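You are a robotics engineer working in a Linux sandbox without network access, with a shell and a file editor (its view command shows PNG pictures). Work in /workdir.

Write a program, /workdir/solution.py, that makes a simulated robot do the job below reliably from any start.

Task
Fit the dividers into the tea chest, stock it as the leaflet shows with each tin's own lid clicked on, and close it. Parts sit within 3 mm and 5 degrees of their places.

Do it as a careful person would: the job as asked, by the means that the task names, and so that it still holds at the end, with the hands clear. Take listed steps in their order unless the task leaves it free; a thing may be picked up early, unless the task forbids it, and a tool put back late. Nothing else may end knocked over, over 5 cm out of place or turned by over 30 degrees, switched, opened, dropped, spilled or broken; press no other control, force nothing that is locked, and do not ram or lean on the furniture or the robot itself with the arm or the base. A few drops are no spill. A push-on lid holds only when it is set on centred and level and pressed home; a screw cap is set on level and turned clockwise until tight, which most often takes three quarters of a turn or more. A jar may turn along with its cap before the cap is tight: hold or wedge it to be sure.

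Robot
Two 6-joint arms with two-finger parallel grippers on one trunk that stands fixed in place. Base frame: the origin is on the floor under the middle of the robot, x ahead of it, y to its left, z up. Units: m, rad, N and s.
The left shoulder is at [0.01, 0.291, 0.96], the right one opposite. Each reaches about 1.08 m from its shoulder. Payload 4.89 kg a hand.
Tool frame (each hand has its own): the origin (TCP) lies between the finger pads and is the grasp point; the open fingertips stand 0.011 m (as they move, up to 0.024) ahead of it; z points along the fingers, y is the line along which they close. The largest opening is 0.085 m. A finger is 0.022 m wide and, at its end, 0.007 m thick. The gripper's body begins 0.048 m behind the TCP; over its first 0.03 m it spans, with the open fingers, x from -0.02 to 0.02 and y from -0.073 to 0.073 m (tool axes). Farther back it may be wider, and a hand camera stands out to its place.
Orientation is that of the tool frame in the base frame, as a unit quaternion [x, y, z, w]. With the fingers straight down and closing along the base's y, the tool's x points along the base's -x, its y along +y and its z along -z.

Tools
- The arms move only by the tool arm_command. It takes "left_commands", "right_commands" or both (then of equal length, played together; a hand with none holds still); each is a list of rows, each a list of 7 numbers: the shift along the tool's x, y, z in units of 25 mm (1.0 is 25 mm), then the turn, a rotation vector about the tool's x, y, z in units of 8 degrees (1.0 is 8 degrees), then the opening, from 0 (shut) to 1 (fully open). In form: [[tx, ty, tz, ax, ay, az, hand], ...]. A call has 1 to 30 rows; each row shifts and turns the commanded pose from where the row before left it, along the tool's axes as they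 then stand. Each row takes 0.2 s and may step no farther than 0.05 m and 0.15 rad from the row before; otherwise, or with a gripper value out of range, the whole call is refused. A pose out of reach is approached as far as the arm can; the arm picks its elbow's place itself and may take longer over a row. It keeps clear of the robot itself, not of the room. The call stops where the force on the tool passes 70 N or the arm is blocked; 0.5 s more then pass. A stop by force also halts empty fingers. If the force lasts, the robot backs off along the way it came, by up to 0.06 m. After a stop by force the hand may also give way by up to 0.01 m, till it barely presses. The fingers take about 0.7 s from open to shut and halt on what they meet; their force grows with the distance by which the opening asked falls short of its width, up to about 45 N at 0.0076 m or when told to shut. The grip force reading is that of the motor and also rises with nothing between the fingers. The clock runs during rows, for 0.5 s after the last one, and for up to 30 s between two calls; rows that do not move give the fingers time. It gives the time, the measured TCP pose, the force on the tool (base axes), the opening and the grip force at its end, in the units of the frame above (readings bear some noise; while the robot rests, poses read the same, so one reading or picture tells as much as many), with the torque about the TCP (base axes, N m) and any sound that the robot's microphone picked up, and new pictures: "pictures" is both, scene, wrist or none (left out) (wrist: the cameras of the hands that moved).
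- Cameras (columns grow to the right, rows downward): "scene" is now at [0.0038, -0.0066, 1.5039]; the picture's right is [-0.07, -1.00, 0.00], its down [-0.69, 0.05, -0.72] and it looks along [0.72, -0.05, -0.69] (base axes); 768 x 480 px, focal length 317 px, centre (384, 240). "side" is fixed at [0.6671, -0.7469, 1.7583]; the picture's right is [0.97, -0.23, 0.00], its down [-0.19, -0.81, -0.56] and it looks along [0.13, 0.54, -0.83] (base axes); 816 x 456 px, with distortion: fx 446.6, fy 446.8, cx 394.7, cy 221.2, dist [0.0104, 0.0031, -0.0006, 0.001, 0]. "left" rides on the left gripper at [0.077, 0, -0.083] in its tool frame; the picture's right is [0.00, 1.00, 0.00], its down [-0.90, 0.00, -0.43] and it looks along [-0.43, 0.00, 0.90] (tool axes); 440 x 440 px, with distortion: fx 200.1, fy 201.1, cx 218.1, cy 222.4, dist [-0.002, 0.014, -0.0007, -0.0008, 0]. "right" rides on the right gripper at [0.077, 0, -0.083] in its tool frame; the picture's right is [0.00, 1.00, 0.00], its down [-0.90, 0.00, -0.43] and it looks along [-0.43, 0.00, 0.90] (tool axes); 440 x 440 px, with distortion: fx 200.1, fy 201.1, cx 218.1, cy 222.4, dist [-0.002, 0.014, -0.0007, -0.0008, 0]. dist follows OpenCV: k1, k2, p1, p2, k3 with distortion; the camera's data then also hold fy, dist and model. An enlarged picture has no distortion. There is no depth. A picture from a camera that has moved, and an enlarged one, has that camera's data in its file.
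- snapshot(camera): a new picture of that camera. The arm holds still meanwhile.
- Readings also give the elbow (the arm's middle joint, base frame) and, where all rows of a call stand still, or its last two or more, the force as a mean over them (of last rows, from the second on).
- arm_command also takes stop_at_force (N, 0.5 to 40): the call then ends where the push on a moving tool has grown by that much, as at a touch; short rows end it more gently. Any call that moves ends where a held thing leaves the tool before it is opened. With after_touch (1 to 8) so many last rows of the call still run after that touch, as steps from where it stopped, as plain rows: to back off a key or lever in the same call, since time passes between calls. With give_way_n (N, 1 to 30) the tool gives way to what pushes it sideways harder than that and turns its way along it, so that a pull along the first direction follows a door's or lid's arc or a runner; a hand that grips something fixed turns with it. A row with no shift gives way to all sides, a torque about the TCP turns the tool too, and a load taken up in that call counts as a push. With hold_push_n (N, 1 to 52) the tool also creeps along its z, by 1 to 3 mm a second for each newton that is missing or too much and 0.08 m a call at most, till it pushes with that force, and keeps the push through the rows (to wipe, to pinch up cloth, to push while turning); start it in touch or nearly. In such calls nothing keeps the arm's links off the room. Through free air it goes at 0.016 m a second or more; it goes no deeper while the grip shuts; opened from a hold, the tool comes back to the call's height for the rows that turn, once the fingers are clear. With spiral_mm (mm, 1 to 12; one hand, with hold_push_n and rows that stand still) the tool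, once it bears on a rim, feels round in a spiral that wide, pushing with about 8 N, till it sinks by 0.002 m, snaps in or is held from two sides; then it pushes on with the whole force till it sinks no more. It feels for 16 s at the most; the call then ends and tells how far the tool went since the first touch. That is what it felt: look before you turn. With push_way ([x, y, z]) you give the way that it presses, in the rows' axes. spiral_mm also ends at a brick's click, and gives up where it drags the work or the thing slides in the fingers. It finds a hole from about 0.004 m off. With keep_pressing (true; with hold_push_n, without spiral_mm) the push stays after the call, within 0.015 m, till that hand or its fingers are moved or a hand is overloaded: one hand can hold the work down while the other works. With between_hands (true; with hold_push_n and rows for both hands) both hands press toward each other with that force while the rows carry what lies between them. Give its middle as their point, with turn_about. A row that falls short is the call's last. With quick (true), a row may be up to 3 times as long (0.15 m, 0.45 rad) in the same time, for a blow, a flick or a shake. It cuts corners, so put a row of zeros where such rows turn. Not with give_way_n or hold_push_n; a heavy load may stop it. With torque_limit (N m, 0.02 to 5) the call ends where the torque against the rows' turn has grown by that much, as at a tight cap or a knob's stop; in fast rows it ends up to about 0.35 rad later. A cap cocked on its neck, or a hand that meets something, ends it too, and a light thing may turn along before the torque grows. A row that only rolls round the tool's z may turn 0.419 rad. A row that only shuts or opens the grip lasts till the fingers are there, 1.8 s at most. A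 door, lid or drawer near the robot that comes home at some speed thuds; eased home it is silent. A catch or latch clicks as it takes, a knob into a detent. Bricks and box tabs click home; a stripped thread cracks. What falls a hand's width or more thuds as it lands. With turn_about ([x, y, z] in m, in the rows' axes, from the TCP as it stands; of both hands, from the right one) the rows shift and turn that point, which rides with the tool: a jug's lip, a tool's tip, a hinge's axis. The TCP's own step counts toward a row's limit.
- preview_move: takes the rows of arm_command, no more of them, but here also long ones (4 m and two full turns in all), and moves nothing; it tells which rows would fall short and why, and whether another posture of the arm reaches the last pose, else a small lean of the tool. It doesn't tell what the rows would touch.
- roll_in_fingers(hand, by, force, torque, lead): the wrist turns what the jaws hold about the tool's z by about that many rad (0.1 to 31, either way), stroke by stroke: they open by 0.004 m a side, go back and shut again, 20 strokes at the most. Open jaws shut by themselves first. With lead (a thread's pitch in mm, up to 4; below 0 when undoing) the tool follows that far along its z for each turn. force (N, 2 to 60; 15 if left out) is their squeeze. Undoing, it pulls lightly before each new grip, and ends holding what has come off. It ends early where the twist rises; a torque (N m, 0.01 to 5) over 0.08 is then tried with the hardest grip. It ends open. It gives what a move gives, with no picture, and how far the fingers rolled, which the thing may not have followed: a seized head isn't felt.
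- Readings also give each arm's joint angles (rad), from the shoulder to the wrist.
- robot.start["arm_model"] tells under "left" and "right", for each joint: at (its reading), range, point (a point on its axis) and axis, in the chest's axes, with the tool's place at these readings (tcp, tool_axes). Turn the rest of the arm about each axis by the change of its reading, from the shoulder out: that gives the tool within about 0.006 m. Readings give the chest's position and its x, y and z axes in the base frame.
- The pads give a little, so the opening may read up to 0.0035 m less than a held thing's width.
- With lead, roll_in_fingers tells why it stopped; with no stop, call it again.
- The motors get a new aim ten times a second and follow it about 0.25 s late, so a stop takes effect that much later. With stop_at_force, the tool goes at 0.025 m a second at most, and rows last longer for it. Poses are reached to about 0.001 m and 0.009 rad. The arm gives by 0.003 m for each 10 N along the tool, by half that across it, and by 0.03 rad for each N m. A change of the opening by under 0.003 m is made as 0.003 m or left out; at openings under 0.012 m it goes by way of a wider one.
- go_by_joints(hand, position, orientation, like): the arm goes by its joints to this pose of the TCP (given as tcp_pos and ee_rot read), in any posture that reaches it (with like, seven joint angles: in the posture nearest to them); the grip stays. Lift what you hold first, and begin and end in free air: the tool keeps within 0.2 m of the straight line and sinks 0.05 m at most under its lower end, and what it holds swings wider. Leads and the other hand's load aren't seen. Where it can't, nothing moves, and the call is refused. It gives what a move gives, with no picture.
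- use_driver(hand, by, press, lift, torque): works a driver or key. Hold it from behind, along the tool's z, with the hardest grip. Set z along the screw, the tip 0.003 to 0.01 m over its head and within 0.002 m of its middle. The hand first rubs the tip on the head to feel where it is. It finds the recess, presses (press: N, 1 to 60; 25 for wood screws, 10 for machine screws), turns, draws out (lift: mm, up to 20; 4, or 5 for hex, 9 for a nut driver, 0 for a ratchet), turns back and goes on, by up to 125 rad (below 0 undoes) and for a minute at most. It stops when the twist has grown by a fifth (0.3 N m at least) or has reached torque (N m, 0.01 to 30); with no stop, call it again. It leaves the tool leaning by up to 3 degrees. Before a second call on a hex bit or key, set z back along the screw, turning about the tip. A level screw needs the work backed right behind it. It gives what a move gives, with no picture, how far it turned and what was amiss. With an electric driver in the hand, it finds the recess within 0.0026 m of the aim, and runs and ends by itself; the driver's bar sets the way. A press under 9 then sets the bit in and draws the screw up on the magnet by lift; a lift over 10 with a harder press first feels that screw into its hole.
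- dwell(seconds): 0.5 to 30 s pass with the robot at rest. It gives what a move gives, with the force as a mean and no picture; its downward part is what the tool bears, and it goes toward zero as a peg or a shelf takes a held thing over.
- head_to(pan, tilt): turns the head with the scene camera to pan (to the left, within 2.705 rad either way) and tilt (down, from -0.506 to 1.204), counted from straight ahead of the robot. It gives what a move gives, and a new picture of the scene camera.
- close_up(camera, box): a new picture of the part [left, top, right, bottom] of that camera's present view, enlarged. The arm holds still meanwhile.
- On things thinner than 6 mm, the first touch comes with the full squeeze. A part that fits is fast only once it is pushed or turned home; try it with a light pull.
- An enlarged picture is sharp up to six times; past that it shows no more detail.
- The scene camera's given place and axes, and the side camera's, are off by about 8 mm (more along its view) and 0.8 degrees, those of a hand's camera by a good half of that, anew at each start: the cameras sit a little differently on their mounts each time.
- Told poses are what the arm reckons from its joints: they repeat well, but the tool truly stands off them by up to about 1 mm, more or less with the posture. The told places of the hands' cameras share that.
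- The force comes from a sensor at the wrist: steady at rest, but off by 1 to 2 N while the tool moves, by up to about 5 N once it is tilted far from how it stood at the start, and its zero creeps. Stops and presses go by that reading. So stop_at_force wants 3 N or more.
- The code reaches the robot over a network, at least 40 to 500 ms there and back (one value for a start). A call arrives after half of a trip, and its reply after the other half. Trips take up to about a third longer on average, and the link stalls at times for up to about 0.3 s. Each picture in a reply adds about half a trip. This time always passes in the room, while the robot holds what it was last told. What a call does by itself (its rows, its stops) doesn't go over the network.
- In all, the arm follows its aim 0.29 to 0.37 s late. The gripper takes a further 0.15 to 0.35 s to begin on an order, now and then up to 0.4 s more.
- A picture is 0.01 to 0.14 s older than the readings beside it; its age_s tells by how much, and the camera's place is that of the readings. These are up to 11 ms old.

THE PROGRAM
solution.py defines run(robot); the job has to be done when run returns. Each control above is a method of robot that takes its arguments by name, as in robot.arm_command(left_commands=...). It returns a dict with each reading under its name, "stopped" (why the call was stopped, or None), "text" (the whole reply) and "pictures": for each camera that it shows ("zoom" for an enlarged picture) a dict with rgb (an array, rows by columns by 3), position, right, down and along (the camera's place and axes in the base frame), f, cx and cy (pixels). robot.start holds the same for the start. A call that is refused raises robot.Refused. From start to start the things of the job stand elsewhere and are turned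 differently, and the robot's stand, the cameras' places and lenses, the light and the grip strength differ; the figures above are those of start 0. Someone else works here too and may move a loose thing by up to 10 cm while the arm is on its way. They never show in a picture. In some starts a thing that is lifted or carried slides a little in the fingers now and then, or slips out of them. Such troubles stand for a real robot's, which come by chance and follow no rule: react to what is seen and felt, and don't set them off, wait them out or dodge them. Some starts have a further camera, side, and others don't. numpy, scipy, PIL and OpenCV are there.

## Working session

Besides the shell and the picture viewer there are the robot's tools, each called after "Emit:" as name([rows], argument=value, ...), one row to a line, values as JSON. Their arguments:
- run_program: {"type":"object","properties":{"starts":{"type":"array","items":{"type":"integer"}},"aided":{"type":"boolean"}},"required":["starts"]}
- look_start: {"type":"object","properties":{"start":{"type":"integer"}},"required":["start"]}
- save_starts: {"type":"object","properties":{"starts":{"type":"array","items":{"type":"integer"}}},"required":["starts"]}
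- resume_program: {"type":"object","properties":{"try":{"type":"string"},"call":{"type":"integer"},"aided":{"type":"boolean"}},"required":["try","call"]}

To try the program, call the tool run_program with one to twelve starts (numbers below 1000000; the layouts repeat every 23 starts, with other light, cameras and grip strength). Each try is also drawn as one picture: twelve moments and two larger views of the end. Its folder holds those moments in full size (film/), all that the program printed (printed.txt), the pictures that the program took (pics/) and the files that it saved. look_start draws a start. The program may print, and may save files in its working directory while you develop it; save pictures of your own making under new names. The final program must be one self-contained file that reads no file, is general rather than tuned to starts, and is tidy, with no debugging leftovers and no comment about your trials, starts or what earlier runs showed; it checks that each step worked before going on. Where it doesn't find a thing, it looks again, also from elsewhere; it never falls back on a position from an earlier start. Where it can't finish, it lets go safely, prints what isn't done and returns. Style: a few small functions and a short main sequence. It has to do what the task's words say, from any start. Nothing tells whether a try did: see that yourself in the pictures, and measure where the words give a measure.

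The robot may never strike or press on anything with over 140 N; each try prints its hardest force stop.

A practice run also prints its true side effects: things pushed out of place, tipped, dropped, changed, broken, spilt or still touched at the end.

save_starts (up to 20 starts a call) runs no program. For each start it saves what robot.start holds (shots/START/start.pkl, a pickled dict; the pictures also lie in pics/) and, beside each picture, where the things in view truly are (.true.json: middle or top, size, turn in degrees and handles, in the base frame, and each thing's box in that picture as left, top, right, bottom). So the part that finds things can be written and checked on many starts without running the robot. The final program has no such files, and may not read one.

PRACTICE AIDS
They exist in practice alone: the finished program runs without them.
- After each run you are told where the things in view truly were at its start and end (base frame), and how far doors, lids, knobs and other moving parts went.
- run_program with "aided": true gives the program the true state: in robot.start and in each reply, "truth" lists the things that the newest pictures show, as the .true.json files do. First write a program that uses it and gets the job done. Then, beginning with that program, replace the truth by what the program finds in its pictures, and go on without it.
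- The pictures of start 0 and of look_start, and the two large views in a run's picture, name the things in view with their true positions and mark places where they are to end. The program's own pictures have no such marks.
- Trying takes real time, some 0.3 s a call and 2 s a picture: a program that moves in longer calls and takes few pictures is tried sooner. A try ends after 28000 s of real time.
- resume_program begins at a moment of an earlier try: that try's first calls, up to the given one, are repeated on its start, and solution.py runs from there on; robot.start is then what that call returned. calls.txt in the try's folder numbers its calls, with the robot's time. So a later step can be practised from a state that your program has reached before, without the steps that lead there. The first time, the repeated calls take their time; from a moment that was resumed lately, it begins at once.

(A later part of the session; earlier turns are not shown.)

```bash
cd /workdir && wc -l src/*.py dev/hook.py && cat src/p1*.py src/p2*.py
```

```text
   90 src/p1_geometry.py
  191 src/p2_things.py
  356 src/p3_vision.py
  238 src/p4_arm.py
  238 src/p5_bench.py
  137 src/p6_plan.py
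  188 src/p7_job.py
  101 dev/hook.py
 1539 total
"""Fits the dividers into the tea chest, stocks it as the leaflet shows and closes it.

Lengths are in mm, with z counted from the table top. Poses are 4 x 4 matrices.
"""
from dataclasses import dataclass, field
from functools import lru_cache
from itertools import chain

import cv2
import numpy as np
from scipy.ndimage import grey_dilation
from scipy.optimize import least_squares, linear_sum_assignment
from scipy.spatial.transform import Rotation

TABLE_TOP = np.array([0.0, 0.0, 740.0])
X, Y, Z = np.eye(3)
DEG = np.pi / 180
RANDOM = np.random.default_rng(0)


class Trouble(Exception):
    """A step did not go as planned."""


# ---------------------------------------------------------------- geometry

def pose(at=(0, 0, 0), turn=(0, 0, 0)):
    """One pose or many, from places and rotation vectors."""
    at, turn = np.broadcast_arrays(np.asarray(at, float), np.asarray(turn, float))
    T = np.zeros(at.shape[:-1] + (4, 4))
    T[..., :3, :3] = Rotation.from_rotvec(turn.reshape(-1, 3).copy()).as_matrix().reshape(at.shape + (3,))
    T[..., :3, 3], T[..., 3, 3] = at, 1
    return T


def spin(axis, degrees):
    return pose(turn=np.multiply.outer(np.asarray(degrees) * DEG, axis))


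def raised(T, height):
    return pose(np.multiply.outer(height, Z)) @ T


def carried(T, points):
    """The points as they lie at each of the poses."""
    return points @ np.swapaxes(T[..., :3, :3], -1, -2) + T[..., None, :3, 3]


def turn_between(A, B):
    """The rotation vector from pose A to pose B, in A's axes."""
    return Rotation.from_matrix(np.swapaxes(A[..., :3, :3], -1, -2) @ B[..., :3, :3]).as_rotvec()


def gap(A, B):
    """The distance between two poses, and the angle in degrees."""
    return length((A - B)[..., :3, 3]), np.arccos(np.clip(((A * B)[..., :3, :3].sum((-1, -2)) - 1) / 2, -1, 1)) / DEG


def slope(v):
    """The angle of a direction from straight up, in degrees."""
    return np.arccos(np.clip(v[..., 2], -1, 1)) / DEG


def unit(v):
    return v / np.maximum(np.linalg.norm(v, axis=-1, keepdims=True), 1e-9)


def length(v):
    return np.linalg.norm(v, axis=-1)


def grid(*axes):
    return np.stack(np.meshgrid(*axes, indexing='ij'), -1).reshape(-1, len(axes))


def spread(low, high, step):
    """Even steps from low to high, both included."""
    return np.linspace(low, high, int(np.ceil(abs(high - low) / step)) + 1)


def shell(xs, ys, zs, step):
    """Points on the faces of a box."""
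    points = grid(*(spread(*span, step) for span in (xs, ys, zs)))
    return points[((points == points.min(0)) | (points == points.max(0))).any(1)]


inv = np.linalg.inv
DOWN = spin(Y, 180)


# ---------------------------------------------------------------- the things

class Part:
    """A box, or a cylinder about z, with points on its edges and faces. bevel cuts off a box's corners at -y."""

    def __init__(self, size, at=(0, 0, 0), round=False, turn=(0, 0, 0), bevel=0):
        self.half, self.round, self.pose = np.array(size) / 2, round, pose(at, turn)
        angles = np.arange(0, 360, 10) if round else np.arange(45, 360, 90)
        ring = spin(Z, angles)[:, :3, 0] * self.half * (1 if round else np.sqrt(2))
        if bevel:
            ring = ring[[0, 1, 2, 2, 3, 3]] + bevel * np.array([0 * X, 0 * X, Y, X, -X, Y])
        sides = np.roll(ring, -1, 0) - ring
        up = self.half[2] * Z
        corners = np.concatenate([ring + up, ring - up])
        normals = np.concatenate([unit(np.cross(sides, Z)), [Z, -Z]])
        lines = [(a + h, d) for a, d in zip(ring, sides) for h in (up, -up)]
        lines += [] if round else [(a - up, 2 * up) for a in ring]
        step = np.clip(max(size) / 40, 2.5, 6)
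        edges = [(a + t * d, unit(d)) for a, d in lines for t in middles(length(d), min(step, np.inf if round else length(d) / 6))]
        self.corners, self.normals = carried(self.pose, corners), normals @ self.pose[:3, :3].T
        self.offsets = (self.corners @ self.normals.T).max(0)
        self.edges = carried(self.pose, np.array([e[0] for e in edges]))
        self.tangents = np.array([e[1] for e in edges]) @ self.pose[:3, :3].T

    def faces(self, step):
        """Points spread over the faces, and their normals scaled by the area they stand for."""
        points, areas = [], []
        for axis in ((2,) if self.round else (0, 1, 2)):
            spans = [middles(2 * h, step) * 2 * h - h if i != axis else [-h, h] for i, h in enumerate(self.half)]
            face = grid(*spans)
            area = np.sign(face) * np.eye(3)[axis] * 8 * self.half.prod() / self.half[axis] / len(face)
            inside = length(face[:, :2]) < (self.half[0] if self.round else np.inf)
            points, areas = points + [face[inside]], areas + [area[inside]]
        if self.round:
            girth, height = 2 * np.pi * self.half[0], 2 * self.half[2]
            angle, z = grid(360 * middles(girth, step), height * (middles(height, step) - 0.5)).T
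            out = spin(Z, angle)[:, :3, 0]
            points, areas = points + [out * self.half[0] + np.outer(z, Z)], areas + [out * girth * height / len(z)]
        return carried(self.pose, np.concatenate(points)), np.concatenate(areas) @ self.pose[:3, :3].T

    def contours(self, eye):
        """Edge points and their tangents, with a cylinder's flanks as they show from the eye."""
        if not self.round:
            return self.edges, self.tangents
        x, y, _ = carried(inv(self.pose), eye[None])[0]
        flank = np.arccos(min(1, self.half[0] / np.hypot(x, y)))
        angle, z = grid(np.arctan2(y, x) + np.array([-flank, flank]), middles(2 * self.half[2], 3) * 2 - 1).T
        points = carried(self.pose, np.column_stack([np.cos(angle), np.sin(angle), z]) * self.half)
        return np.concatenate([self.edges, points]), np.concatenate([self.tangents, 0 * points + self.pose[:3, 2]])

    def holds(self, points, grow):
        return (points @ self.normals.T < self.offsets + grow).all(-1)

    def hides(self, eye, points, grow):
        """Which points lie in or behind this part as seen from the eye."""
        room, rate = self.offsets + grow - self.normals @ eye, (points - eye) @ self.normals.T
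        crossing = room / np.where(abs(rate) < 1e-9, 1e-9, rate)
        return np.where(rate < 0, crossing, 0).max(1) < np.minimum(np.where(rate >= 0, crossing, 1).min(1), 1)


def middles(span, step):
    """The middles of the equal pieces of a span, as shares of it."""
    count = int(np.ceil(span / step - 1e-6))
    return (np.arange(count) + 0.5) / count


def ring(radius, z):
    return spin(Z, np.arange(0, 360, 15))[:, :3, 0] * radius + z * Z


@dataclass(eq=False)
class Jaws:
    """Two faces for the fingers to close on, across y once they are turned by one of the turns.

    xs and zs are the ranges that the pads can touch, and places the xs to try. The grip is asked to close by squeeze.
    """
    width: float
    xs: tuple
    zs: tuple
    places: tuple
    turns: np.ndarray = field(default_factory=pose)
    squeeze: float = 9


class Shape:
    """A kind of thing.

    parts are solid, hull is what has its colour and outline what shows edges. paint names the points of the hull
    that have another colour, and shows the parts that could be mistaken for a thing of another colour. twins are
    the turns that change nothing, rests the ways it can lie and flips the turns that only its marks tell apart:
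    points on a mark, points beside it and the way they face. It may be let go as high as drop over its place.
    """

    def __init__(self, parts, step=15, hull=None, outline=None, paint=None, shows=None, twins=(0, 180),
                 rests=(0,), flips=(), marks=None, jaws=(), drop=1):
        self.parts, self.outline, self.shows = parts, outline or parts, shows or {}
        self.flips, self.marks, self.jaws, self.drop = flips, marks, jaws, drop
        self.corners = np.concatenate([part.corners for part in parts])
        self.twins, self.rests = spin(Z, twins), self.standing(spin(X, rests))
        self.radius = length(self.corners).max()
        self.skin, self.areas = map(np.concatenate, zip(*(part.faces(step) for part in hull or parts)))
        self.paint = paint(self.skin) if paint else np.full(len(self.skin), '')

    def standing(self, T):
        """The poses raised or lowered till the shape touches the table."""
        return raised(T, -carried(T, self.corners)[..., 2].min(-1))


def chest_shape():
    walls = [Part((250, 11, 74), s * 61.5 * Y) for s in (1, -1)] + [Part((11, 112, 74), s * 119.5 * X) for s in (1, -1)]
    label, on_label = Part((84, 4, 28), (0, -67, 2)), grid([-34, -28, 28, 34], [-67.5], [-6, -3, 7, 10])
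    return Shape([Part((250, 134, 8), -33 * Z)] + walls, 15, [BOX], [BOX, Part((228, 112, 66), 4 * Z)],
                 shows={'yellow': [label], 'tan': [label]}, flips=[spin(Z, 180)],
                 marks=(on_label, on_label + np.outer(np.sign(on_label[:, 0]), 20 * X), -Y))


def cover_shape():
    slab, knob = Part((250, 134, 10), -8 * Z), Part((24, 24, 12), 11 * Z, round=True)
    frame = [Part((250, 19, 10), (0, y, -8)) for y in (-57.5, 57.5)] + [Part((20, 96, 10), (x, 0, -8)) for x in (-115, 0, 115)]
    cleats = [Part((8, 110, 4), (x, 0, -15)) for x in (-109, 109)]
    return Shape([slab, knob] + cleats, 12, frame + [knob], [slab, knob], lambda p: np.where(p[:, 2] > 0, 'yellow', ''),
                 {'white': [slab], 'yellow': [knob]}, jaws=[Jaws(24, (0, 0), (5, 17), [0], spin(Z, range(0, 180, 15)))])


def leaflet_shape():
    def board(y, height):
        return Part((420, height, 1), (SLANT @ pose(y * Y))[:3, 3], turn=60 * DEG * X)

    def paint(points):
        on_sheet = carried(inv(SLANT), points)[:, None, :2]
        dark = (abs(on_sheet - [(-133, 68), (0, -100), (133, -103)]) < [(36, 20), (42, 24), (58, 32)]).all(2).any(1)
        return np.where(dark, 'wood', '')

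    parts = [board(y, 30) for y in range(-135, 136, 30)] + [Part((420, 180, 6), (0, 15, 3))]
    return Shape(parts, 18, [board(0, 300)], [board(0, 300)], paint, {'wood': parts, 'tan': parts}, twins=[0])


def divider_shape(span, slots, slot_z):
    on_slot = grid(slots, [-2], slot_z + np.array([-4, 0, 4]))
    return Shape([Part((span, 44, 4), turn=90 * DEG * X, bevel=3)], 8, rests=(0, 90), flips=[spin(X, 180)],
                 marks=(on_slot, on_slot + 9 * X, -Y),
                 jaws=[Jaws(4, (-55, 55), (-22, 22), [-29, 29]), Jaws(44, (-50, 50), (-2, 2), [-29, 29], spin(X, 90))])


def rack_shape(members):
    """The rack with the dividers that stand in it."""
    plates = [Part(2 * part.half, at, turn=90 * DEG * X, bevel=3) for part, at in members]
    return Shape([RACK_BASE] + plates, 10, plates or None, plates or None, twins=[0])


def room_shape(near, right, far):
    """What stands around a table with these edges: the cabinet at its right and the wall behind it."""
    parts = [Part((600, 200, 200), (far - 240, right - 190, 100)), Part((60, 1700, 600), (far + 40, 50, 300))]
    return Shape(parts, 200, shows={'wood': [Part((30, 1700, 40), (near - 20, 50, -20))]})


BOX, RACK_BASE, SLANT = Part((250, 134, 74)), Part((90, 142, 20), 10 * Z), pose(136 * Z) @ spin(X, 60)
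ROUND_PLACES = (-7, -3.5, 0, 3.5, 7)
CHEST, COVER, LEAFLET = chest_shape(), cover_shape(), leaflet_shape()
LONG, SHORT = divider_shape(234, [-58, 0, 58], 13), divider_shape(118, [0], -13)
TIN_BODY = Part((46, 46, 55.8), round=True)
TIN = Shape([TIN_BODY], 6, outline=[TIN_BODY, Part((44, 44, 0.01), 27.9 * Z, round=True)],
            paint=lambda p: np.where(p[:, 2] > 27.8, 'tea', ''),
            twins=range(0, 360, 15), rests=(0, 90, 180), jaws=[Jaws(46, (0, 0), (-28, 28), ROUND_PLACES)], drop=18)
LID = Shape([Part((50.4, 50.4, 10.7), round=True)], 5, twins=range(0, 360, 15), flips=[spin(X, 180)],
            jaws=[Jaws(51.5, (0, 0), (-5.5, 4.5), ROUND_PLACES)], drop=20)
CARTON = Shape([Part((48.7, 48.7, 59.6))], 7, twins=range(0, 360, 90), rests=(0, 90), flips=[spin(X, 180)],
               marks=(ring(12.5, 29.8), ring(17, 29.8), Z), jaws=[Jaws(49, (-24, 24), (-30, 30), [-12, 0, 12], squeeze=2.7)], drop=32)
RACK_SLOTS, CELLS = [(0, y, 28) for y in (51, 17, -17, -51)], (-87, -29, 29, 87)
TIN_COLOURS, CARTON_COLOURS = ('red', 'yellow', 'green', 'blue'), ('white', 'orange', 'teal', 'purple')


@dataclass(eq=False)
class Thing:
    """pose is None till it has been seen; host is what it sits in; seat is its place in the chest's frame."""
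    name: str
    shape: Shape
    colour: str = ''
    pose: np.ndarray = None
    host: 'Thing' = None
    seat: np.ndarray = None

    @property
    def at(self):
        return self.pose[:3, 3]

    @property
    def corners(self):
        return carried(self.pose, self.shape.corners)
```

```bash
cd /workdir && cat src/p3*.py
```

```text
# ---------------------------------------------------------------- seeing

# Colours against the table's, in logarithms: red - green, blue - green, brightness.
PALETTE = {'table': [(0, 0, 0), (0, 0, -0.4)],
           'white': [(-0.07, 0.13, 0.85), (-0.07, 0.14, 0.45), (-0.05, 0.09, 0.1)],
           'dark': [(-0.06, 0.12, -1.0), (0.03, 0.08, -1.3)],
           'wood': [(0.24, -0.11, -0.45), (0.24, -0.11, -0.9), (0.36, -0.32, -0.85), (0.37, -0.3, -1.4)],
           'tan': [(0.12, -0.2, 0.1), (0.13, -0.23, -0.25), (0.15, -0.26, -0.65)],
           'tea': [(0.11, 0.07, -0.75), (-0.17, -0.22, -0.65)],
           'red': [(1.05, -0.03, -0.85), (0.9, 0.12, -0.45), (0.55, 0.03, -0.55)],
           'yellow': [(0.12, -1.15, -0.25), (0.1, -0.75, -0.2)],
           'green': [(-0.62, -0.35, -0.65), (-0.37, -0.17, -0.3)],
           'blue': [(-0.5, 0.69, -0.55), (-0.25, 0.5, -0.5)],
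           'orange': [(0.54, -0.74, -0.4), (0.47, -0.48, -0.1), (0.32, -0.22, 0.15)],
           'teal': [(-0.85, 0.19, -0.4), (-0.48, 0.13, -0.45), (-0.27, 0.07, -0.55)],
           'purple': [(0.26, 0.74, -0.35), (0.15, 0.45, -0.35)]}
COLOURS = list(PALETTE)


def camera_pose(picture):
    axes = np.array([picture[name] for name in ('right', 'down', 'along')]).T
    return pose(1000 * np.asarray(picture['position']) - TABLE_TOP, Rotation.from_matrix(axes).as_rotvec())


def colour_shares(shades):
    """How likely each colour of the palette is, for pixels given against the table's colour."""
    red, green, blue = np.moveaxis(np.log(shades + 0.1), -1, 0)
    a, b, light = red - green, blue - green, (red + green + blue) / 3 - 0.1
    likelihoods = []
    for samples in PALETTE.values():
        total = 0
        for a0, b0, light0 in samples:
            depth = np.hypot(a0, b0)
            c, s = np.float32((a0 / depth, b0 / depth) if depth else (1, 0))
            along, across = np.float32((0.03 + 0.15 * depth, 0.03 + 0.06 * depth))
            miss = ((c * a + s * b - float(depth)) / along) ** 2 + ((c * b - s * a) / across) ** 2
            total = total + (1 + (miss + ((light - light0) / 0.28) ** 2) / 8) ** -5.5 / (along * across)
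        likelihoods.append(total)
    return np.array(likelihoods) / np.sum(likelihoods, 0)


class View:
    """A picture with its camera, and the parts of the hand that may be in the way."""

    def __init__(self, picture, eye, blockers=()):
        self.eye, self.told, self.blockers = eye, camera_pose(picture), list(blockers)
        self.f, self.centre = picture['f'], np.array([picture['cx'], picture['cy']]) - 0.5
        self.rgb = np.asarray(picture['rgb'], np.float32)
        self.size = np.array(self.rgb.shape[1::-1])
        self.tones = cv2.GaussianBlur(self.rgb, (0, 0), 0.8)
        self.shares = None

    @property
    def pose(self):
        return self.told @ self.eye.error

    def project(self, points):
        q = (points - self.pose[:3, 3]) @ self.pose[:3, :3]
        return self.f * q[..., :2] / np.maximum(q[..., 2:], 1) + self.centre

    def inside(self, pixels, border=0):
        return ((pixels >= border) & (pixels <= self.size - 1 - border)).all(-1)

    def onto(self, pixels, height):
        """Where the pixels' rays meet a level plane."""
        rays = np.column_stack([(pixels - self.centre) / self.f, np.ones(len(pixels))]) @ self.pose[:3, :3].T
        return self.pose[:3, 3] + rays * ((height - self.pose[2, 3]) / np.minimum(rays[:, 2], -1e-3))[:, None]

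    def share(self, colour):
        if self.shares is None:
            self.shares = colour_shares(cv2.GaussianBlur(self.rgb, (0, 0), 1) / self.eye.table)
        return self.shares[COLOURS.index(colour)]

    def evidence(self, colour, others):
        """1 where the colour shows, -1 on the bare table, a little under 0 where something else does."""
        if colour == 'tea':
            return sum(map(self.share, ('tea', 'wood', 'tan', 'dark', 'green'))) - 0.3 - 0.7 * self.share('table')
        taken = np.zeros(self.rgb.shape[:2], np.uint8)
        for thing in others:
            for part in thing.shape.parts if thing.colour == colour else thing.shape.shows.get(colour, []):
                pixels = np.clip(self.project(carried(thing.pose, part.corners)), -9999, 9999)
                cv2.fillConvexPoly(taken, cv2.convexHull(pixels.astype(np.int32)), 1)
        taken = cv2.dilate(taken, np.ones((5, 5)))
        return 1.3 * self.share(colour) * (1 - taken) - 0.3 - 0.7 * self.share('table')

    def hidden(self, points, things, grow):
        """Which points lie behind the things or the hand."""
        hidden = np.zeros(len(points), bool)
        for thing in list(things) + self.blockers:
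            local = carried(inv(thing.pose), np.vstack([self.pose[:3, 3], points]))
            for part in thing.shape.parts:
                hidden |= part.hides(local[0], local[1:], grow)
        return hidden


class Eye:
    """A camera on the head or on a hand, with its mounting error and the table's colour as it sees it."""

    def __init__(self, robot, name, arm=None):
        self.robot, self.name, self.arm, self.picture = robot, name, arm, robot.start['pictures'][name]
        self.mount = inv(arm.pose) @ camera_pose(self.picture) if arm else None
        self.error, self.table = np.eye(4), None
        self.trust, self.blur = (1, 0.6) if arm else (0.25, 1)

    def look(self, points, blockers=()):
        """A picture enlarged around the points."""
        camera = self.arm.pose @ self.mount if self.arm else camera_pose(self.picture)
        q = carried(inv(camera @ self.error), points)
        size = np.array(self.picture['rgb'].shape[1::-1])
        pixels = q[:, :2] / np.maximum(q[:, 2:], 10) * self.picture['f'] + (self.picture['cx'], self.picture['cy'])
        low, high = np.clip(pixels.min(0), 0, size), np.clip(pixels.max(0), 0, size)
        half = np.clip(((high - low) / size).max(), 1 / 6, 1) * size / 2
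        middle = np.clip((low + high) / 2, half, size - half)
        reply = self.robot.close_up(camera=self.name, box=[round(v) for v in (*(middle - half), *(middle + half))])
        return View(reply['pictures']['zoom'], self, blockers)


def pick(image, pixels):
    """The image between its pixels; 0 outside it."""
    flat = pixels.reshape(-1, 2).astype(np.float32)
    maps = np.resize(flat, (len(flat) // 1000 + 1, 1000, 2))
    values = cv2.remap(image, maps, None, cv2.INTER_LINEAR).reshape(-1, *image.shape[2:])
    return values[:len(flat)].reshape(pixels.shape[:-1] + image.shape[2:])


def freedom(shape, shifts=(1, 1, 0), turns=(0, 0, 1), axes=np.eye(4)):
    """The ways a thing may move, as a matrix that maps unit steps to shifts and turns of about 1 mm."""
    R, none = axes[:3, :3], np.zeros((3, 3))
    return np.block([[R * shifts, none], [none, R * turns / shape.radius]])


def nudged(T, twist):
    """Poses shifted, and turned about their own origins, in the table's axes."""
    moved = pose(turn=twist[..., 3:]) @ T
    moved[..., :3, 3] = T[..., :3, 3] + twist[..., :3]
    return moved


def shift(shape, A, B):
    """Roughly how far a thing's points move between two poses."""
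    distance, angle = gap(A, B)
    return distance + 0.6 * shape.radius * angle * DEG


def colour_fit(thing, views, others, at=None):
    """A function that scores poses by the area of the right colour that they cover, and gives the area in view.

    With a pose at, what the other things would hide there is left out.
    """
    shape, layers = thing.shape, []
    for view in views:
        free = True if at is None else ~view.hidden(carried(at, shape.skin), others, 0)
        layers += [(view, free & (shape.paint == paint), view.evidence(paint or thing.colour, others if at is None else []))
                   for paint in np.unique(shape.paint) if (free & (shape.paint == paint)).any()]

    def score(T):
        total, seen = 0, 0
        for view, chosen, evidence in layers:
            eye = (inv(T) @ view.pose)[..., None, :3, 3]
            areas = np.maximum((unit(eye - shape.skin[chosen]) * shape.areas[chosen]).sum(-1), 0)
            pixels = view.project(carried(T, shape.skin[chosen]))
            total, seen = total + (areas * pick(evidence, pixels)).sum(-1), seen + (areas * view.inside(pixels)).sum(-1)
        return total, seen
    return score


def climb(score, seeds, ways, stride, finest=0.5):
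    """Improves the best seeds by random steps that shrink; gives the best pose and its score."""
    poses, scores = seeds, np.concatenate([score(some) for some in np.array_split(seeds, 1 + len(seeds) // 700)])
    for count, size in zip(np.geomspace(30, 3, 12).astype(int), np.geomspace(stride, finest, 12)):
        poses = poses[np.argsort(-scores)[:count]]
        twists = size * RANDOM.standard_normal((len(poses), 240 // len(poses), 6)) @ ways.T
        twists[:, 0] = 0
        tries = nudged(poses[:, None], twists)
        results = score(tries)
        poses, scores = tries[np.arange(len(poses)), results.argmax(1)], results.max(1)
    return poses[scores.argmax()], scores.max()


class Edges:
    """Points on a thing's edges at pose T, with the picture's contrast within reach (mm) across them."""

    def __init__(self, view, thing, T, others, reach):
        eye = (inv(T) @ view.pose)[:3, 3]
        points, tangents = map(np.concatenate, zip(*(part.contours(eye) for part in thing.shape.outline)))
        world = carried(T, points)
        pixels = view.project(world)
        keep = view.inside(pixels, 6) & ~view.hidden(world, others, 1)
        keep &= ~np.any([part.hides(eye, points, -0.3) for part in thing.shape.parts], 0)
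        self.view, self.points, self.pixels = view, points[keep], pixels[keep]
        self.scales = ((world[keep] - view.pose[:3, 3]) @ view.pose[:3, 2]) / view.f
        along = unit(view.project(carried(T, self.points + tangents[keep])) - self.pixels)
        self.normals = along[:, ::-1] * (1, -1)
        self.span = int(min(reach / self.scales.min(initial=9), 60)) + 4
        strips = self.pixels[:, None, None] + np.arange(-4, 5, 2)[:, None] * along[:, None, None] \
            + np.arange(-self.span, self.span + 1)[:, None, None] * self.normals[:, None, None]
        tones = pick(view.tones, strips).mean(2)
        contrast = length(np.diff(tones, axis=1)) / (25 + tones.mean((1, 2)))[:, None]
        before, peak, after = contrast[:, :-2], contrast[:, 1:-1], contrast[:, 2:]
        apex = (after - before) / np.maximum(4 * peak - 2 * after - 2 * before, 1e-6)
        self.places = np.arange(1.5 - self.span, self.span - 1) + np.clip(apex, -0.5, 0.5)
        self.peaks = np.where((peak >= before) & (peak > after), peak ** 2 / (peak ** 2 + 0.06 ** 2), 0)
        blur = max(1, view.eye.blur / self.scales.min(initial=9))
        bell = -0.5 * (np.arange(-int(3 * blur), int(3 * blur) + 1) / blur) ** 2
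        self.ridges = np.exp(grey_dilation(np.log(self.peaks + 1e-6), structure=bell[None])) if keep.any() else self.peaks

    def offsets(self, T):
        return ((self.view.project(carried(T, self.points)) - self.pixels) * self.normals).sum(-1)

    def score(self, T):
        column = np.clip(np.rint(self.offsets(T) + self.span - 1.5), 0, 2 * self.span - 3).astype(int)
        return self.ridges[np.arange(len(self.points)), column].sum(-1)

    def misses(self, T, spread):
        """How far (mm) each point is from the edge it fits best, and how well it does."""
        misses = (self.offsets(T)[:, None] - self.places) * self.scales[:, None]
        worth = self.peaks * np.exp(-0.5 * misses ** 2 / (spread ** 2 + 0.25 * self.scales[:, None] ** 2))
        best = np.arange(len(misses)), worth.argmax(1)
        return misses[best], worth[best]

    def rates(self, T):
        """How the misses change with a twist of the thing."""
        C, world = self.view.pose, carried(T, self.points)
        q = (world - C[:3, 3]) @ C[:3, :3]
        g = np.column_stack([self.normals, -(self.normals * q[:, :2]).sum(1) / q[:, 2]]) @ C[:3, :3].T
        return np.hstack([g, np.cross(world - T[:3, 3], g)])


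def adjust(T, edges, ways, stiffness):
    """Moves the pose till the edges agree best, against a spring that holds it where it was."""
    start, moved = T, np.zeros(6)
    for spread in (1.5, 1, 0.7, 0.5, 0.4, 0.4):
        normal, pull = (1 + stiffness) * np.eye(6), -stiffness * moved
        for e in edges:
            (misses, weights), rates = e.misses(T, spread), e.rates(T) @ ways
            weighted = rates.T * weights * e.view.eye.trust
            normal, pull = normal + weighted @ rates, pull - weighted @ misses
        moved += np.linalg.solve(normal, pull)
        T = nudged(start, ways @ moved)
    return T


def refine(thing, T, views, others, ways, reach=4, loyalty=0):
    """Fits the pose to the edges in the views; gives it and how well the edges then agree (0 to 1).

    The pose jumps only where that brings more than loyalty points onto edges.
    """
    start = T

    def score(U):
        moved = shift(thing.shape, start, U)
        return sum(e.score(U) * e.view.eye.trust ** 0.5 for e in edges) - 0.1 * moved - loyalty * np.minimum(moved / 2.5, 1)

    if reach:
        edges = [Edges(view, thing, T, others, 2 * reach) for view in views]
        seeds = nudged(T, np.linspace(0, 0.6 * reach, 600)[:, None] * RANDOM.standard_normal((600, 6)) @ ways.T)
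        T, _ = climb(score, seeds, ways, reach / 3, 0.15)
    edges = [Edges(view, thing, T, others, 3) for view in views]
    T = adjust(T, edges, ways, loyalty / 2)
    agreement = np.concatenate([e.misses(T, 0.5)[1] for e in edges])
    return T, agreement.sum() / max(len(agreement), 30)


def solve_mounts(T, sightings):
    """Finds the cameras' mounting errors and the chest's pose from where each view saw it; gives the worst miss too."""
    eyes = list({id(view.eye): view.eye for view, _ in sightings}.values())
    play = np.array([6, 6, 10, 0.01, 0.01, 0.01])
    seen = [carried(inv(view.pose) @ U, BOX.corners) for view, U in sightings]

    def misses(x):
        chest = nudged(T, np.array([x[0], x[1], 0, 0, 0, x[2] / 100]))
        errors = [pose(e[:3], e[3:]) for e in x[3:].reshape(-1, 6) * play]
        return np.array([carried(inv(view.told @ errors[eyes.index(view.eye)]) @ chest, BOX.corners) - corners
                         for (view, _), corners in zip(sightings, seen)]), chest, errors

    x = least_squares(lambda x: np.r_[misses(x)[0].ravel(), 0.5 * x[3:]], np.zeros(3 + 6 * len(eyes))).x
    left, chest, errors = misses(x)
    for eye, error in zip(eyes, errors):
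        eye.error = error
    return chest, length(left).mean(1).max()


def search(thing, views, others, allowed, rest):
    """The pose, lying as rest does, that fits the thing's colour best; None where the colour does not show."""
    fit, seeds = colour_fit(thing, views, others), []
    for view in views:
        pixels = np.argwhere(view.evidence(thing.colour, others) > 0.4)[:, ::-1]
        if len(pixels) > 10:
            places = view.onto(RANDOM.choice(pixels, 20000), (rest @ pose(thing.shape.skin.mean(0)))[2, 3]) * (1, 1, 0)
            seeds += list(places[allowed(places)][:int(25 * thing.shape.radius) // len(views)])
    if not seeds:
        return None
    seeds = pose(seeds) @ spin(Z, RANDOM.uniform(0, 360, len(seeds))) @ rest
    return climb(lambda T: fit(T)[0] - 1e6 * ~allowed(T[..., :3, 3]), seeds, freedom(thing.shape), 4 + thing.shape.radius / 8)[0]


def search_freely(thing, views, others, allowed, rest):
    """Like search, for a thing that may lean or lie on others; it takes views from several sides."""
    shape, fit, points = thing.shape, colour_fit(thing, views, others), [np.zeros((0, 3))]
    evidence = [view.evidence(thing.colour, others) for view in views]
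    for view, image in zip(views, evidence):
        if len(pixels := np.argwhere(image > 0.4)[:, ::-1]) > 10:
            points.append(view.onto(RANDOM.choice(pixels, 6000), RANDOM.uniform(0, 125, 6000)))
    points = np.concatenate(points)
    points = points[allowed(points)]
    if len(points) < 20:
        return None
    support = sum(pick(image, view.project(points)) for view, image in zip(views, evidence))
    points = RANDOM.choice(points[np.argsort(-support)[:len(points) // 6]], 3000)
    seeds = spin(Z, RANDOM.uniform(0, 360, 3000)) @ pose(turn=RANDOM.normal(0, (0.45, min(0.45, 20 / shape.radius), 0), (3000, 3))) @ rest
    seeds = pose(points) @ seeds @ pose(-RANDOM.choice(shape.skin, 3000) * 0.8)

    def score(T):
        sunk = np.maximum(-carried(T, shape.corners)[..., 2].min(-1), 0)
        return fit(T)[0] - 100 * sunk
    ways = freedom(shape, (1, 1, 1), (1, 1, 1))
    best = climb(score, seeds, ways, 3 + shape.radius / 12, 1)[0]
    return climb(score, nudged(best, RANDOM.normal(0, 3, (300, 6)) @ ways.T), ways, 2, 0.3)[0]


@dataclass
class Sighting:
    """A pose with the share of its outline that has the right colour, and the agreement of its edges."""
    pose: np.ndarray
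    fill: float
    edges: float

    @property
    def worth(self):
        return self.fill + self.edges

    @property
    def sure(self):
        return self.fill > 0.1 and self.edges > 0.4 and self.worth > 0.8


def sighting(thing, T, views, others, ways, reach=4, loyalty=0):
    T, edges = refine(thing, T, views, others, ways, reach, loyalty)
    score, area = colour_fit(thing, views, others, T)(T)
    return Sighting(T, score / max(area, 100), edges)


def mark_votes(thing, views, others):
    """For the thing's pose and its flips: whether the marks show where they then would be; 0 where out of sight."""
    on, beside, facing = thing.shape.marks
    votes = np.zeros(1 + len(thing.shape.flips))
    for i, T in enumerate([thing.pose] + [thing.pose @ flip for flip in thing.shape.flips]):
        for view in views:
            spots = carried(T, np.stack([on, beside]))
            pixels, slant = view.project(spots), unit(view.pose[:3, 3] - spots[0]) @ T[:3, :3] @ facing
            seen = (slant > 0.1) & (view.inside(pixels, 2) & ~view.hidden(spots.reshape(-1, 3), others, 2).reshape(2, -1)).all(0)
            marked, plain = np.log(pick(view.tones, pixels) + 8)
            votes[i] += (seen * np.minimum(3 * slant, 1) * np.clip(length(marked - plain) / 0.22 - 1, -1, 1)).mean()
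    return votes
```

```bash
cd /workdir && cat src/p4*.py
```

```text
# ---------------------------------------------------------------- the arms

FULL_OPENING, CLEARANCE = 85.0, 14
HAND_BODY = [((-22, 22), (-75, 75), (-90, -48)),      # knuckles
             ((-45, 45), (-45, 45), (-200, -80)),     # body
             ((40, 102), (-26, 26), (-125, -78)),     # camera
             ((-59, -40), (-20, 20), (-127, -79))]    # plug
BODY_POINTS = np.concatenate([shell(*box, 13) for box in HAND_BODY])
JOINT_BALL = 62 * unit(shell((-1, 1), (-1, 1), (-1, 0), 0.5))


def fingertip(width):
    """How far the fingertips stand ahead of the TCP at this opening."""
    return np.sqrt(57.5 ** 2 - (width / 2 - 5.6) ** 2) - 33


def finger_boxes(width):
    """Pad, backing and link of both fingers, in the tool frame."""
    y, z = width / 2, fingertip(width)
    one = [((-11, 11), (y, y + 7), (z - 37, z)), ((-7, 7), (y + 7, y + 12.5), (z - 45, z - 7)),
           ((-19, 19), (y, y + 35), (-60, z - 42))]
    return one + [(xs, (-ys[1], -ys[0]), zs) for xs, ys, zs in one]


def hand_points(width):
    fingers = [shell(*box, 9 if i % 3 == 2 else 3.7) for i, box in enumerate(finger_boxes(width))]
    return np.concatenate(fingers + [BODY_POINTS])


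def hand_edges(width):
    """Few points that stand for the hand where it comes from above: the edges of its boxes."""
    points = []
    for i, box in enumerate(finger_boxes(width) + HAND_BODY):
        every = shell(*box, 4 if i in (0, 1, 3, 4) else 13)
        on_edge = ((every == every.min(0)) | (every == every.max(0))).sum(1) >= 2
        points.append(every[on_edge & (every[:, 2] > box[2][1] - (15 if i < 6 else 45))])
    return np.concatenate(points)


@lru_cache
def hand_shape(width):
    return Shape([Part(np.ptp(box, axis=1), np.mean(box, axis=1)) for box in finger_boxes(width) + HAND_BODY[:2]], 99)


class Ground:
    """A height map of the things on the table, each grown sideways by a margin."""
    LOW, HIGH = np.array([400, -800]), np.array([1350, 900])

    def __init__(self, things, margin):
        self.cell = 0.5 if margin < 4 else 2.0
        self.heights = np.zeros(((self.HIGH - self.LOW) / self.cell).astype(int)[::-1], np.float32)
        solids = [carried(t.pose, part.corners) for t in things for part in t.shape.parts]
        for corners in sorted(solids, key=lambda c: c[:, 2].max()):
            outline = cv2.convexHull(np.rint(16 * (corners[:, :2] - self.LOW) / self.cell).astype(np.int32))
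            top = float(corners[:, 2].max())
            cv2.fillConvexPoly(self.heights, outline, top, shift=4)
            cv2.polylines(self.heights, [outline], True, top, max(1, round(2 * margin / self.cell)), shift=4)

    def cells(self, points):
        cell = np.rint((np.clip(points[..., :2], self.LOW, self.HIGH - 2) - self.LOW) / self.cell).astype(int)
        return cell[..., 1], cell[..., 0]

    def at(self, points):
        return self.heights[self.cells(points)]

    def lack(self, points):
        """How far each set of points has to rise to be clear."""
        return (self.at(points) - points[..., 2]).max(-1)


def sweep(A, B, turns=0, via=(0, 0, 0), spacing=8):
    """Closely spaced poses from A to B: a turn about the vertical and a tilt, on a line bent by via."""
    D = B[:3, :3] @ A[:3, :3].T
    yaw = np.arctan2(D[1, 0] - D[0, 1], D[0, 0] + D[1, 1]) + 2 * np.pi * turns
    tilt = Rotation.from_matrix(pose(turn=-yaw * Z)[:3, :3] @ D).as_rotvec()
    a, b = A[:3, 3], B[:3, 3]
    n = max((length(b - a) + 2 * length(via)) / spacing, (abs(yaw) + length(tilt)) / 0.03, 1)
    t = np.linspace(0, 1, int(n) + 2)[:, None]
    path = pose(turn=t * yaw * Z) @ pose(turn=t * tilt) @ A
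    path[:, :3, 3] = a + t * (b - a) + np.sin(np.pi * t) * via
    return path


class Arm:
    """One UR5e arm with its gripper."""

    def __init__(self, robot, side):
        self.robot, self.side, self.reading = robot, side, robot.start
        self.mirror = np.array([1, -1 if side == 'left' else 1, 1])
        self.base = 1000 * np.add(robot.start['chest position'], robot.start['arm_model'][side]['point'][0]) - TABLE_TOP
        self.home = pose(self.base + (400, -90 * self.mirror[1], 130)) @ DOWN
        self.width, self.load, self.grip, self.snaps = FULL_OPENING, None, None, 0
        self.aim, self.eye = self.pose, Eye(robot, side, self)

    @property
    def pose(self):
        return pose(1000 * np.array(self.reading[self.side + '_tcp_pos']) - TABLE_TOP,
                    Rotation.from_quat(self.reading[self.side + '_ee_rot']).as_rotvec())

    @property
    def opening(self):
        return 1000 * self.reading[self.side + '_opening']

    @property
    def hand(self):
        return Thing('hand', hand_shape(max(0, round(self.opening))), pose=self.pose)

    def posture(self, T):
        """For tool poses: the strain (inf out of reach), the wrist's roll and the places of its last joints."""
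        x, z = T[..., :3, 0] * self.mirror, T[..., :3, 2] * self.mirror
        wrist = (T[..., :3, 3] - self.base) * self.mirror - 242 * z
        pan = np.arctan2(wrist[..., 1], wrist[..., 0]) - np.arcsin(134 / np.maximum(length(wrist[..., :2]), 135))
        aside = np.stack([-np.sin(pan), np.cos(pan), 0 * pan], -1)
        back = unit(np.cross(aside, z))
        forearm = wrist + 100 * back - 134 * aside
        roll = np.arctan2((np.cross(back, x) * z).sum(-1), (back * x).sum(-1))
        reach = length(forearm)
        able = (reach < 812) & (reach > 230) & (abs(roll) < 2.9) & (abs((aside * z).sum(-1)) < 0.95)
        strain = (np.maximum(reach - 785, 0) / 20) ** 2 + 3 * np.maximum(abs(roll) - 2.5, 0)
        joints = np.stack([wrist, wrist + 100 * back, forearm, 0.87 * forearm], -2)
        return np.where(able, strain, np.inf), roll, joints * self.mirror + self.base

    def lack(self, ground, T, points):
        """How far tool poses have to rise till these points of the tool and the wrist are clear."""
        balls = self.posture(T)[2][..., None, :] + JOINT_BALL
        return np.maximum(ground.lack(carried(T, points)), ground.lack(balls).max(-1))

    def route(self, start, goal, ground, points):
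        """The cheapest way up, across and down, as legs of poses; None where there is none."""
        inward = unit((self.base - (start + goal)[:3, 3] / 2) * (1, 1, 0))
        best, least = None, np.inf
        for bend in (0, 60, 150):
            for turns in (0, 1, -1):
                path = sweep(start, goal, turns, bend * inward)
                if abs(np.diff(self.posture(path)[1])).max() > 1:
                    continue
                lift = np.maximum(self.lack(ground, path, points) + CLEARANCE, 0)
                path = raised(path, lift.max())
                cost = 3 * lift.max() + bend + len(path) + 10 * self.posture(path)[0].max()
                if cost < least:
                    best, least = [sweep(start, path[0]), path, sweep(path[-1], goal)], cost
        return best

    def send(self, rows, **options):
        self.reading = self.robot.arm_command(**{self.side + '_commands': rows}, **options)
        distance, angle = gap(self.pose, self.aim)
        if self.reading['stopped'] or 'hold_push_n' in options or distance > 1.6 or angle > 0.8:
            self.aim = self.pose
        self.snaps += any('heard' in line and 'snap' in line for line in self.reading['text'].splitlines())
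        if self.load:
            self.load.pose = self.pose @ self.grip
            if 'left the tool' in (self.reading['stopped'] or ''):
                slipped, self.load = self.load, None
                raise Trouble(f'the {slipped.name} slipped out')
        return self.reading['stopped']

    def still(self, count):
        return [[0.0] * 6 + [float(self.width / FULL_OPENING)]] * count

    def follow(self, legs, step=40, **options):
        """Moves along the legs, pausing at their ends; gives the reason where it was stopped."""
        stations = []
        for leg in legs:
            moved = length(np.diff(leg[:, :3, 3], axis=0)).max() / step
            turned = length(turn_between(leg[:-1], leg[1:])).max() / 0.12
            if (len(leg) - 1) * max(moved, turned) > 0.002:
                stride = max(1, int(1 / max(moved, turned)))
                stations += list(leg[stride:-1:stride]) + [leg[-1]] * 2
        for first in range(0, len(stations), 29):
            poses = np.array([self.aim] + stations[first:first + 29])
            shifts = (inv(poses[:-1]) @ poses[1:])[:, :3, 3] / 25
            turns = turn_between(poses[:-1], poses[1:]) / (8 * DEG)
            rows = np.column_stack([shifts, turns, np.full(len(turns), self.width / FULL_OPENING)]).tolist()
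            self.aim = poses[-1]
            if stopped := self.send(rows + self.still(1), **options):
                return stopped
        return None

    def go(self, goal):
        self.follow_through([sweep(self.aim, goal)])

    def follow_through(self, legs):
        if stopped := self.follow(legs):
            raise Trouble(stopped)

    def feel(self, goal, force):
        """Goes slowly toward the goal till it touches something; gives how far short it ended."""
        stopped = self.follow([sweep(self.aim, goal, spacing=3)], step=3, stop_at_force=force)
        if stopped and 'as much as was asked' not in stopped:
            raise Trouble(stopped)
        return gap(self.pose, goal)[0]

    def set_width(self, width):
        self.width = float(np.clip(width, 0, FULL_OPENING))
        self.send(self.still(4))

    def outline(self):
        """Points on the hand and on what it holds, in the tool frame."""
        points = hand_points(max(self.opening, self.width, 0))
        if self.load:
            edges = np.concatenate([part.edges for part in self.load.shape.parts] + [self.load.shape.skin])
            points = np.concatenate([points, carried(self.grip, edges)])
        return points

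    def ground(self, things):
        return Ground([thing for thing in things if thing is not self.load], 10)

    def above(self, T, things):
        """The pose drawn upward, in the plane between the jaws, till it is clear of the things."""
        way = unit(Z - T[2, 1] * T[:3, 1])
        poses = pose(np.outer(np.arange(0, 240, 3), way)) @ T
        clear = self.lack(self.ground(things), poses, self.outline()) <= -CLEARANCE
        return poses[clear.argmax() if clear.any() else -1]

    def travel(self, goal, things):
        """Goes over the things to the goal."""
        legs = self.route(self.aim, goal, self.ground(things), self.outline())
        if legs is None:
            raise Trouble(f'no way for the {self.side} arm')
        self.follow_through(legs)

    def aims(self, target):
        """Tool poses at the target in many orientations, and a cost that is low for upright ones."""
        outward = np.arctan2(*(target - self.base)[1::-1]) / DEG
        swing, lean, yaw = grid(np.arange(-90, 91, 30), np.arange(0, 61, 6), np.arange(0, 360, 15)).T
        return pose(target) @ spin(Z, outward + swing) @ spin(Y, -lean) @ spin(Z, yaw) @ DOWN, lean / 20 + abs(swing) / 200

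    def viewpoint(self, target, distance, things, liking=lambda T: 0):
        """A tool pose from which the hand's camera sees the target clear of the fingers."""
        T, cost = self.aims(target)
        T = T @ pose(-self.eye.mount[:3, 3] - distance * unit(Z - 0.14 * X))
        cost += self.posture(T)[0] + liking(T)
        cost[lacks(self, T, cost, self.ground(things), [FULL_OPENING]) > -20] = np.inf
        if not np.isfinite(cost.min()):
            raise Trouble(f'no viewpoint for the {self.side} arm')
        return T[np.argmin(cost)]
```

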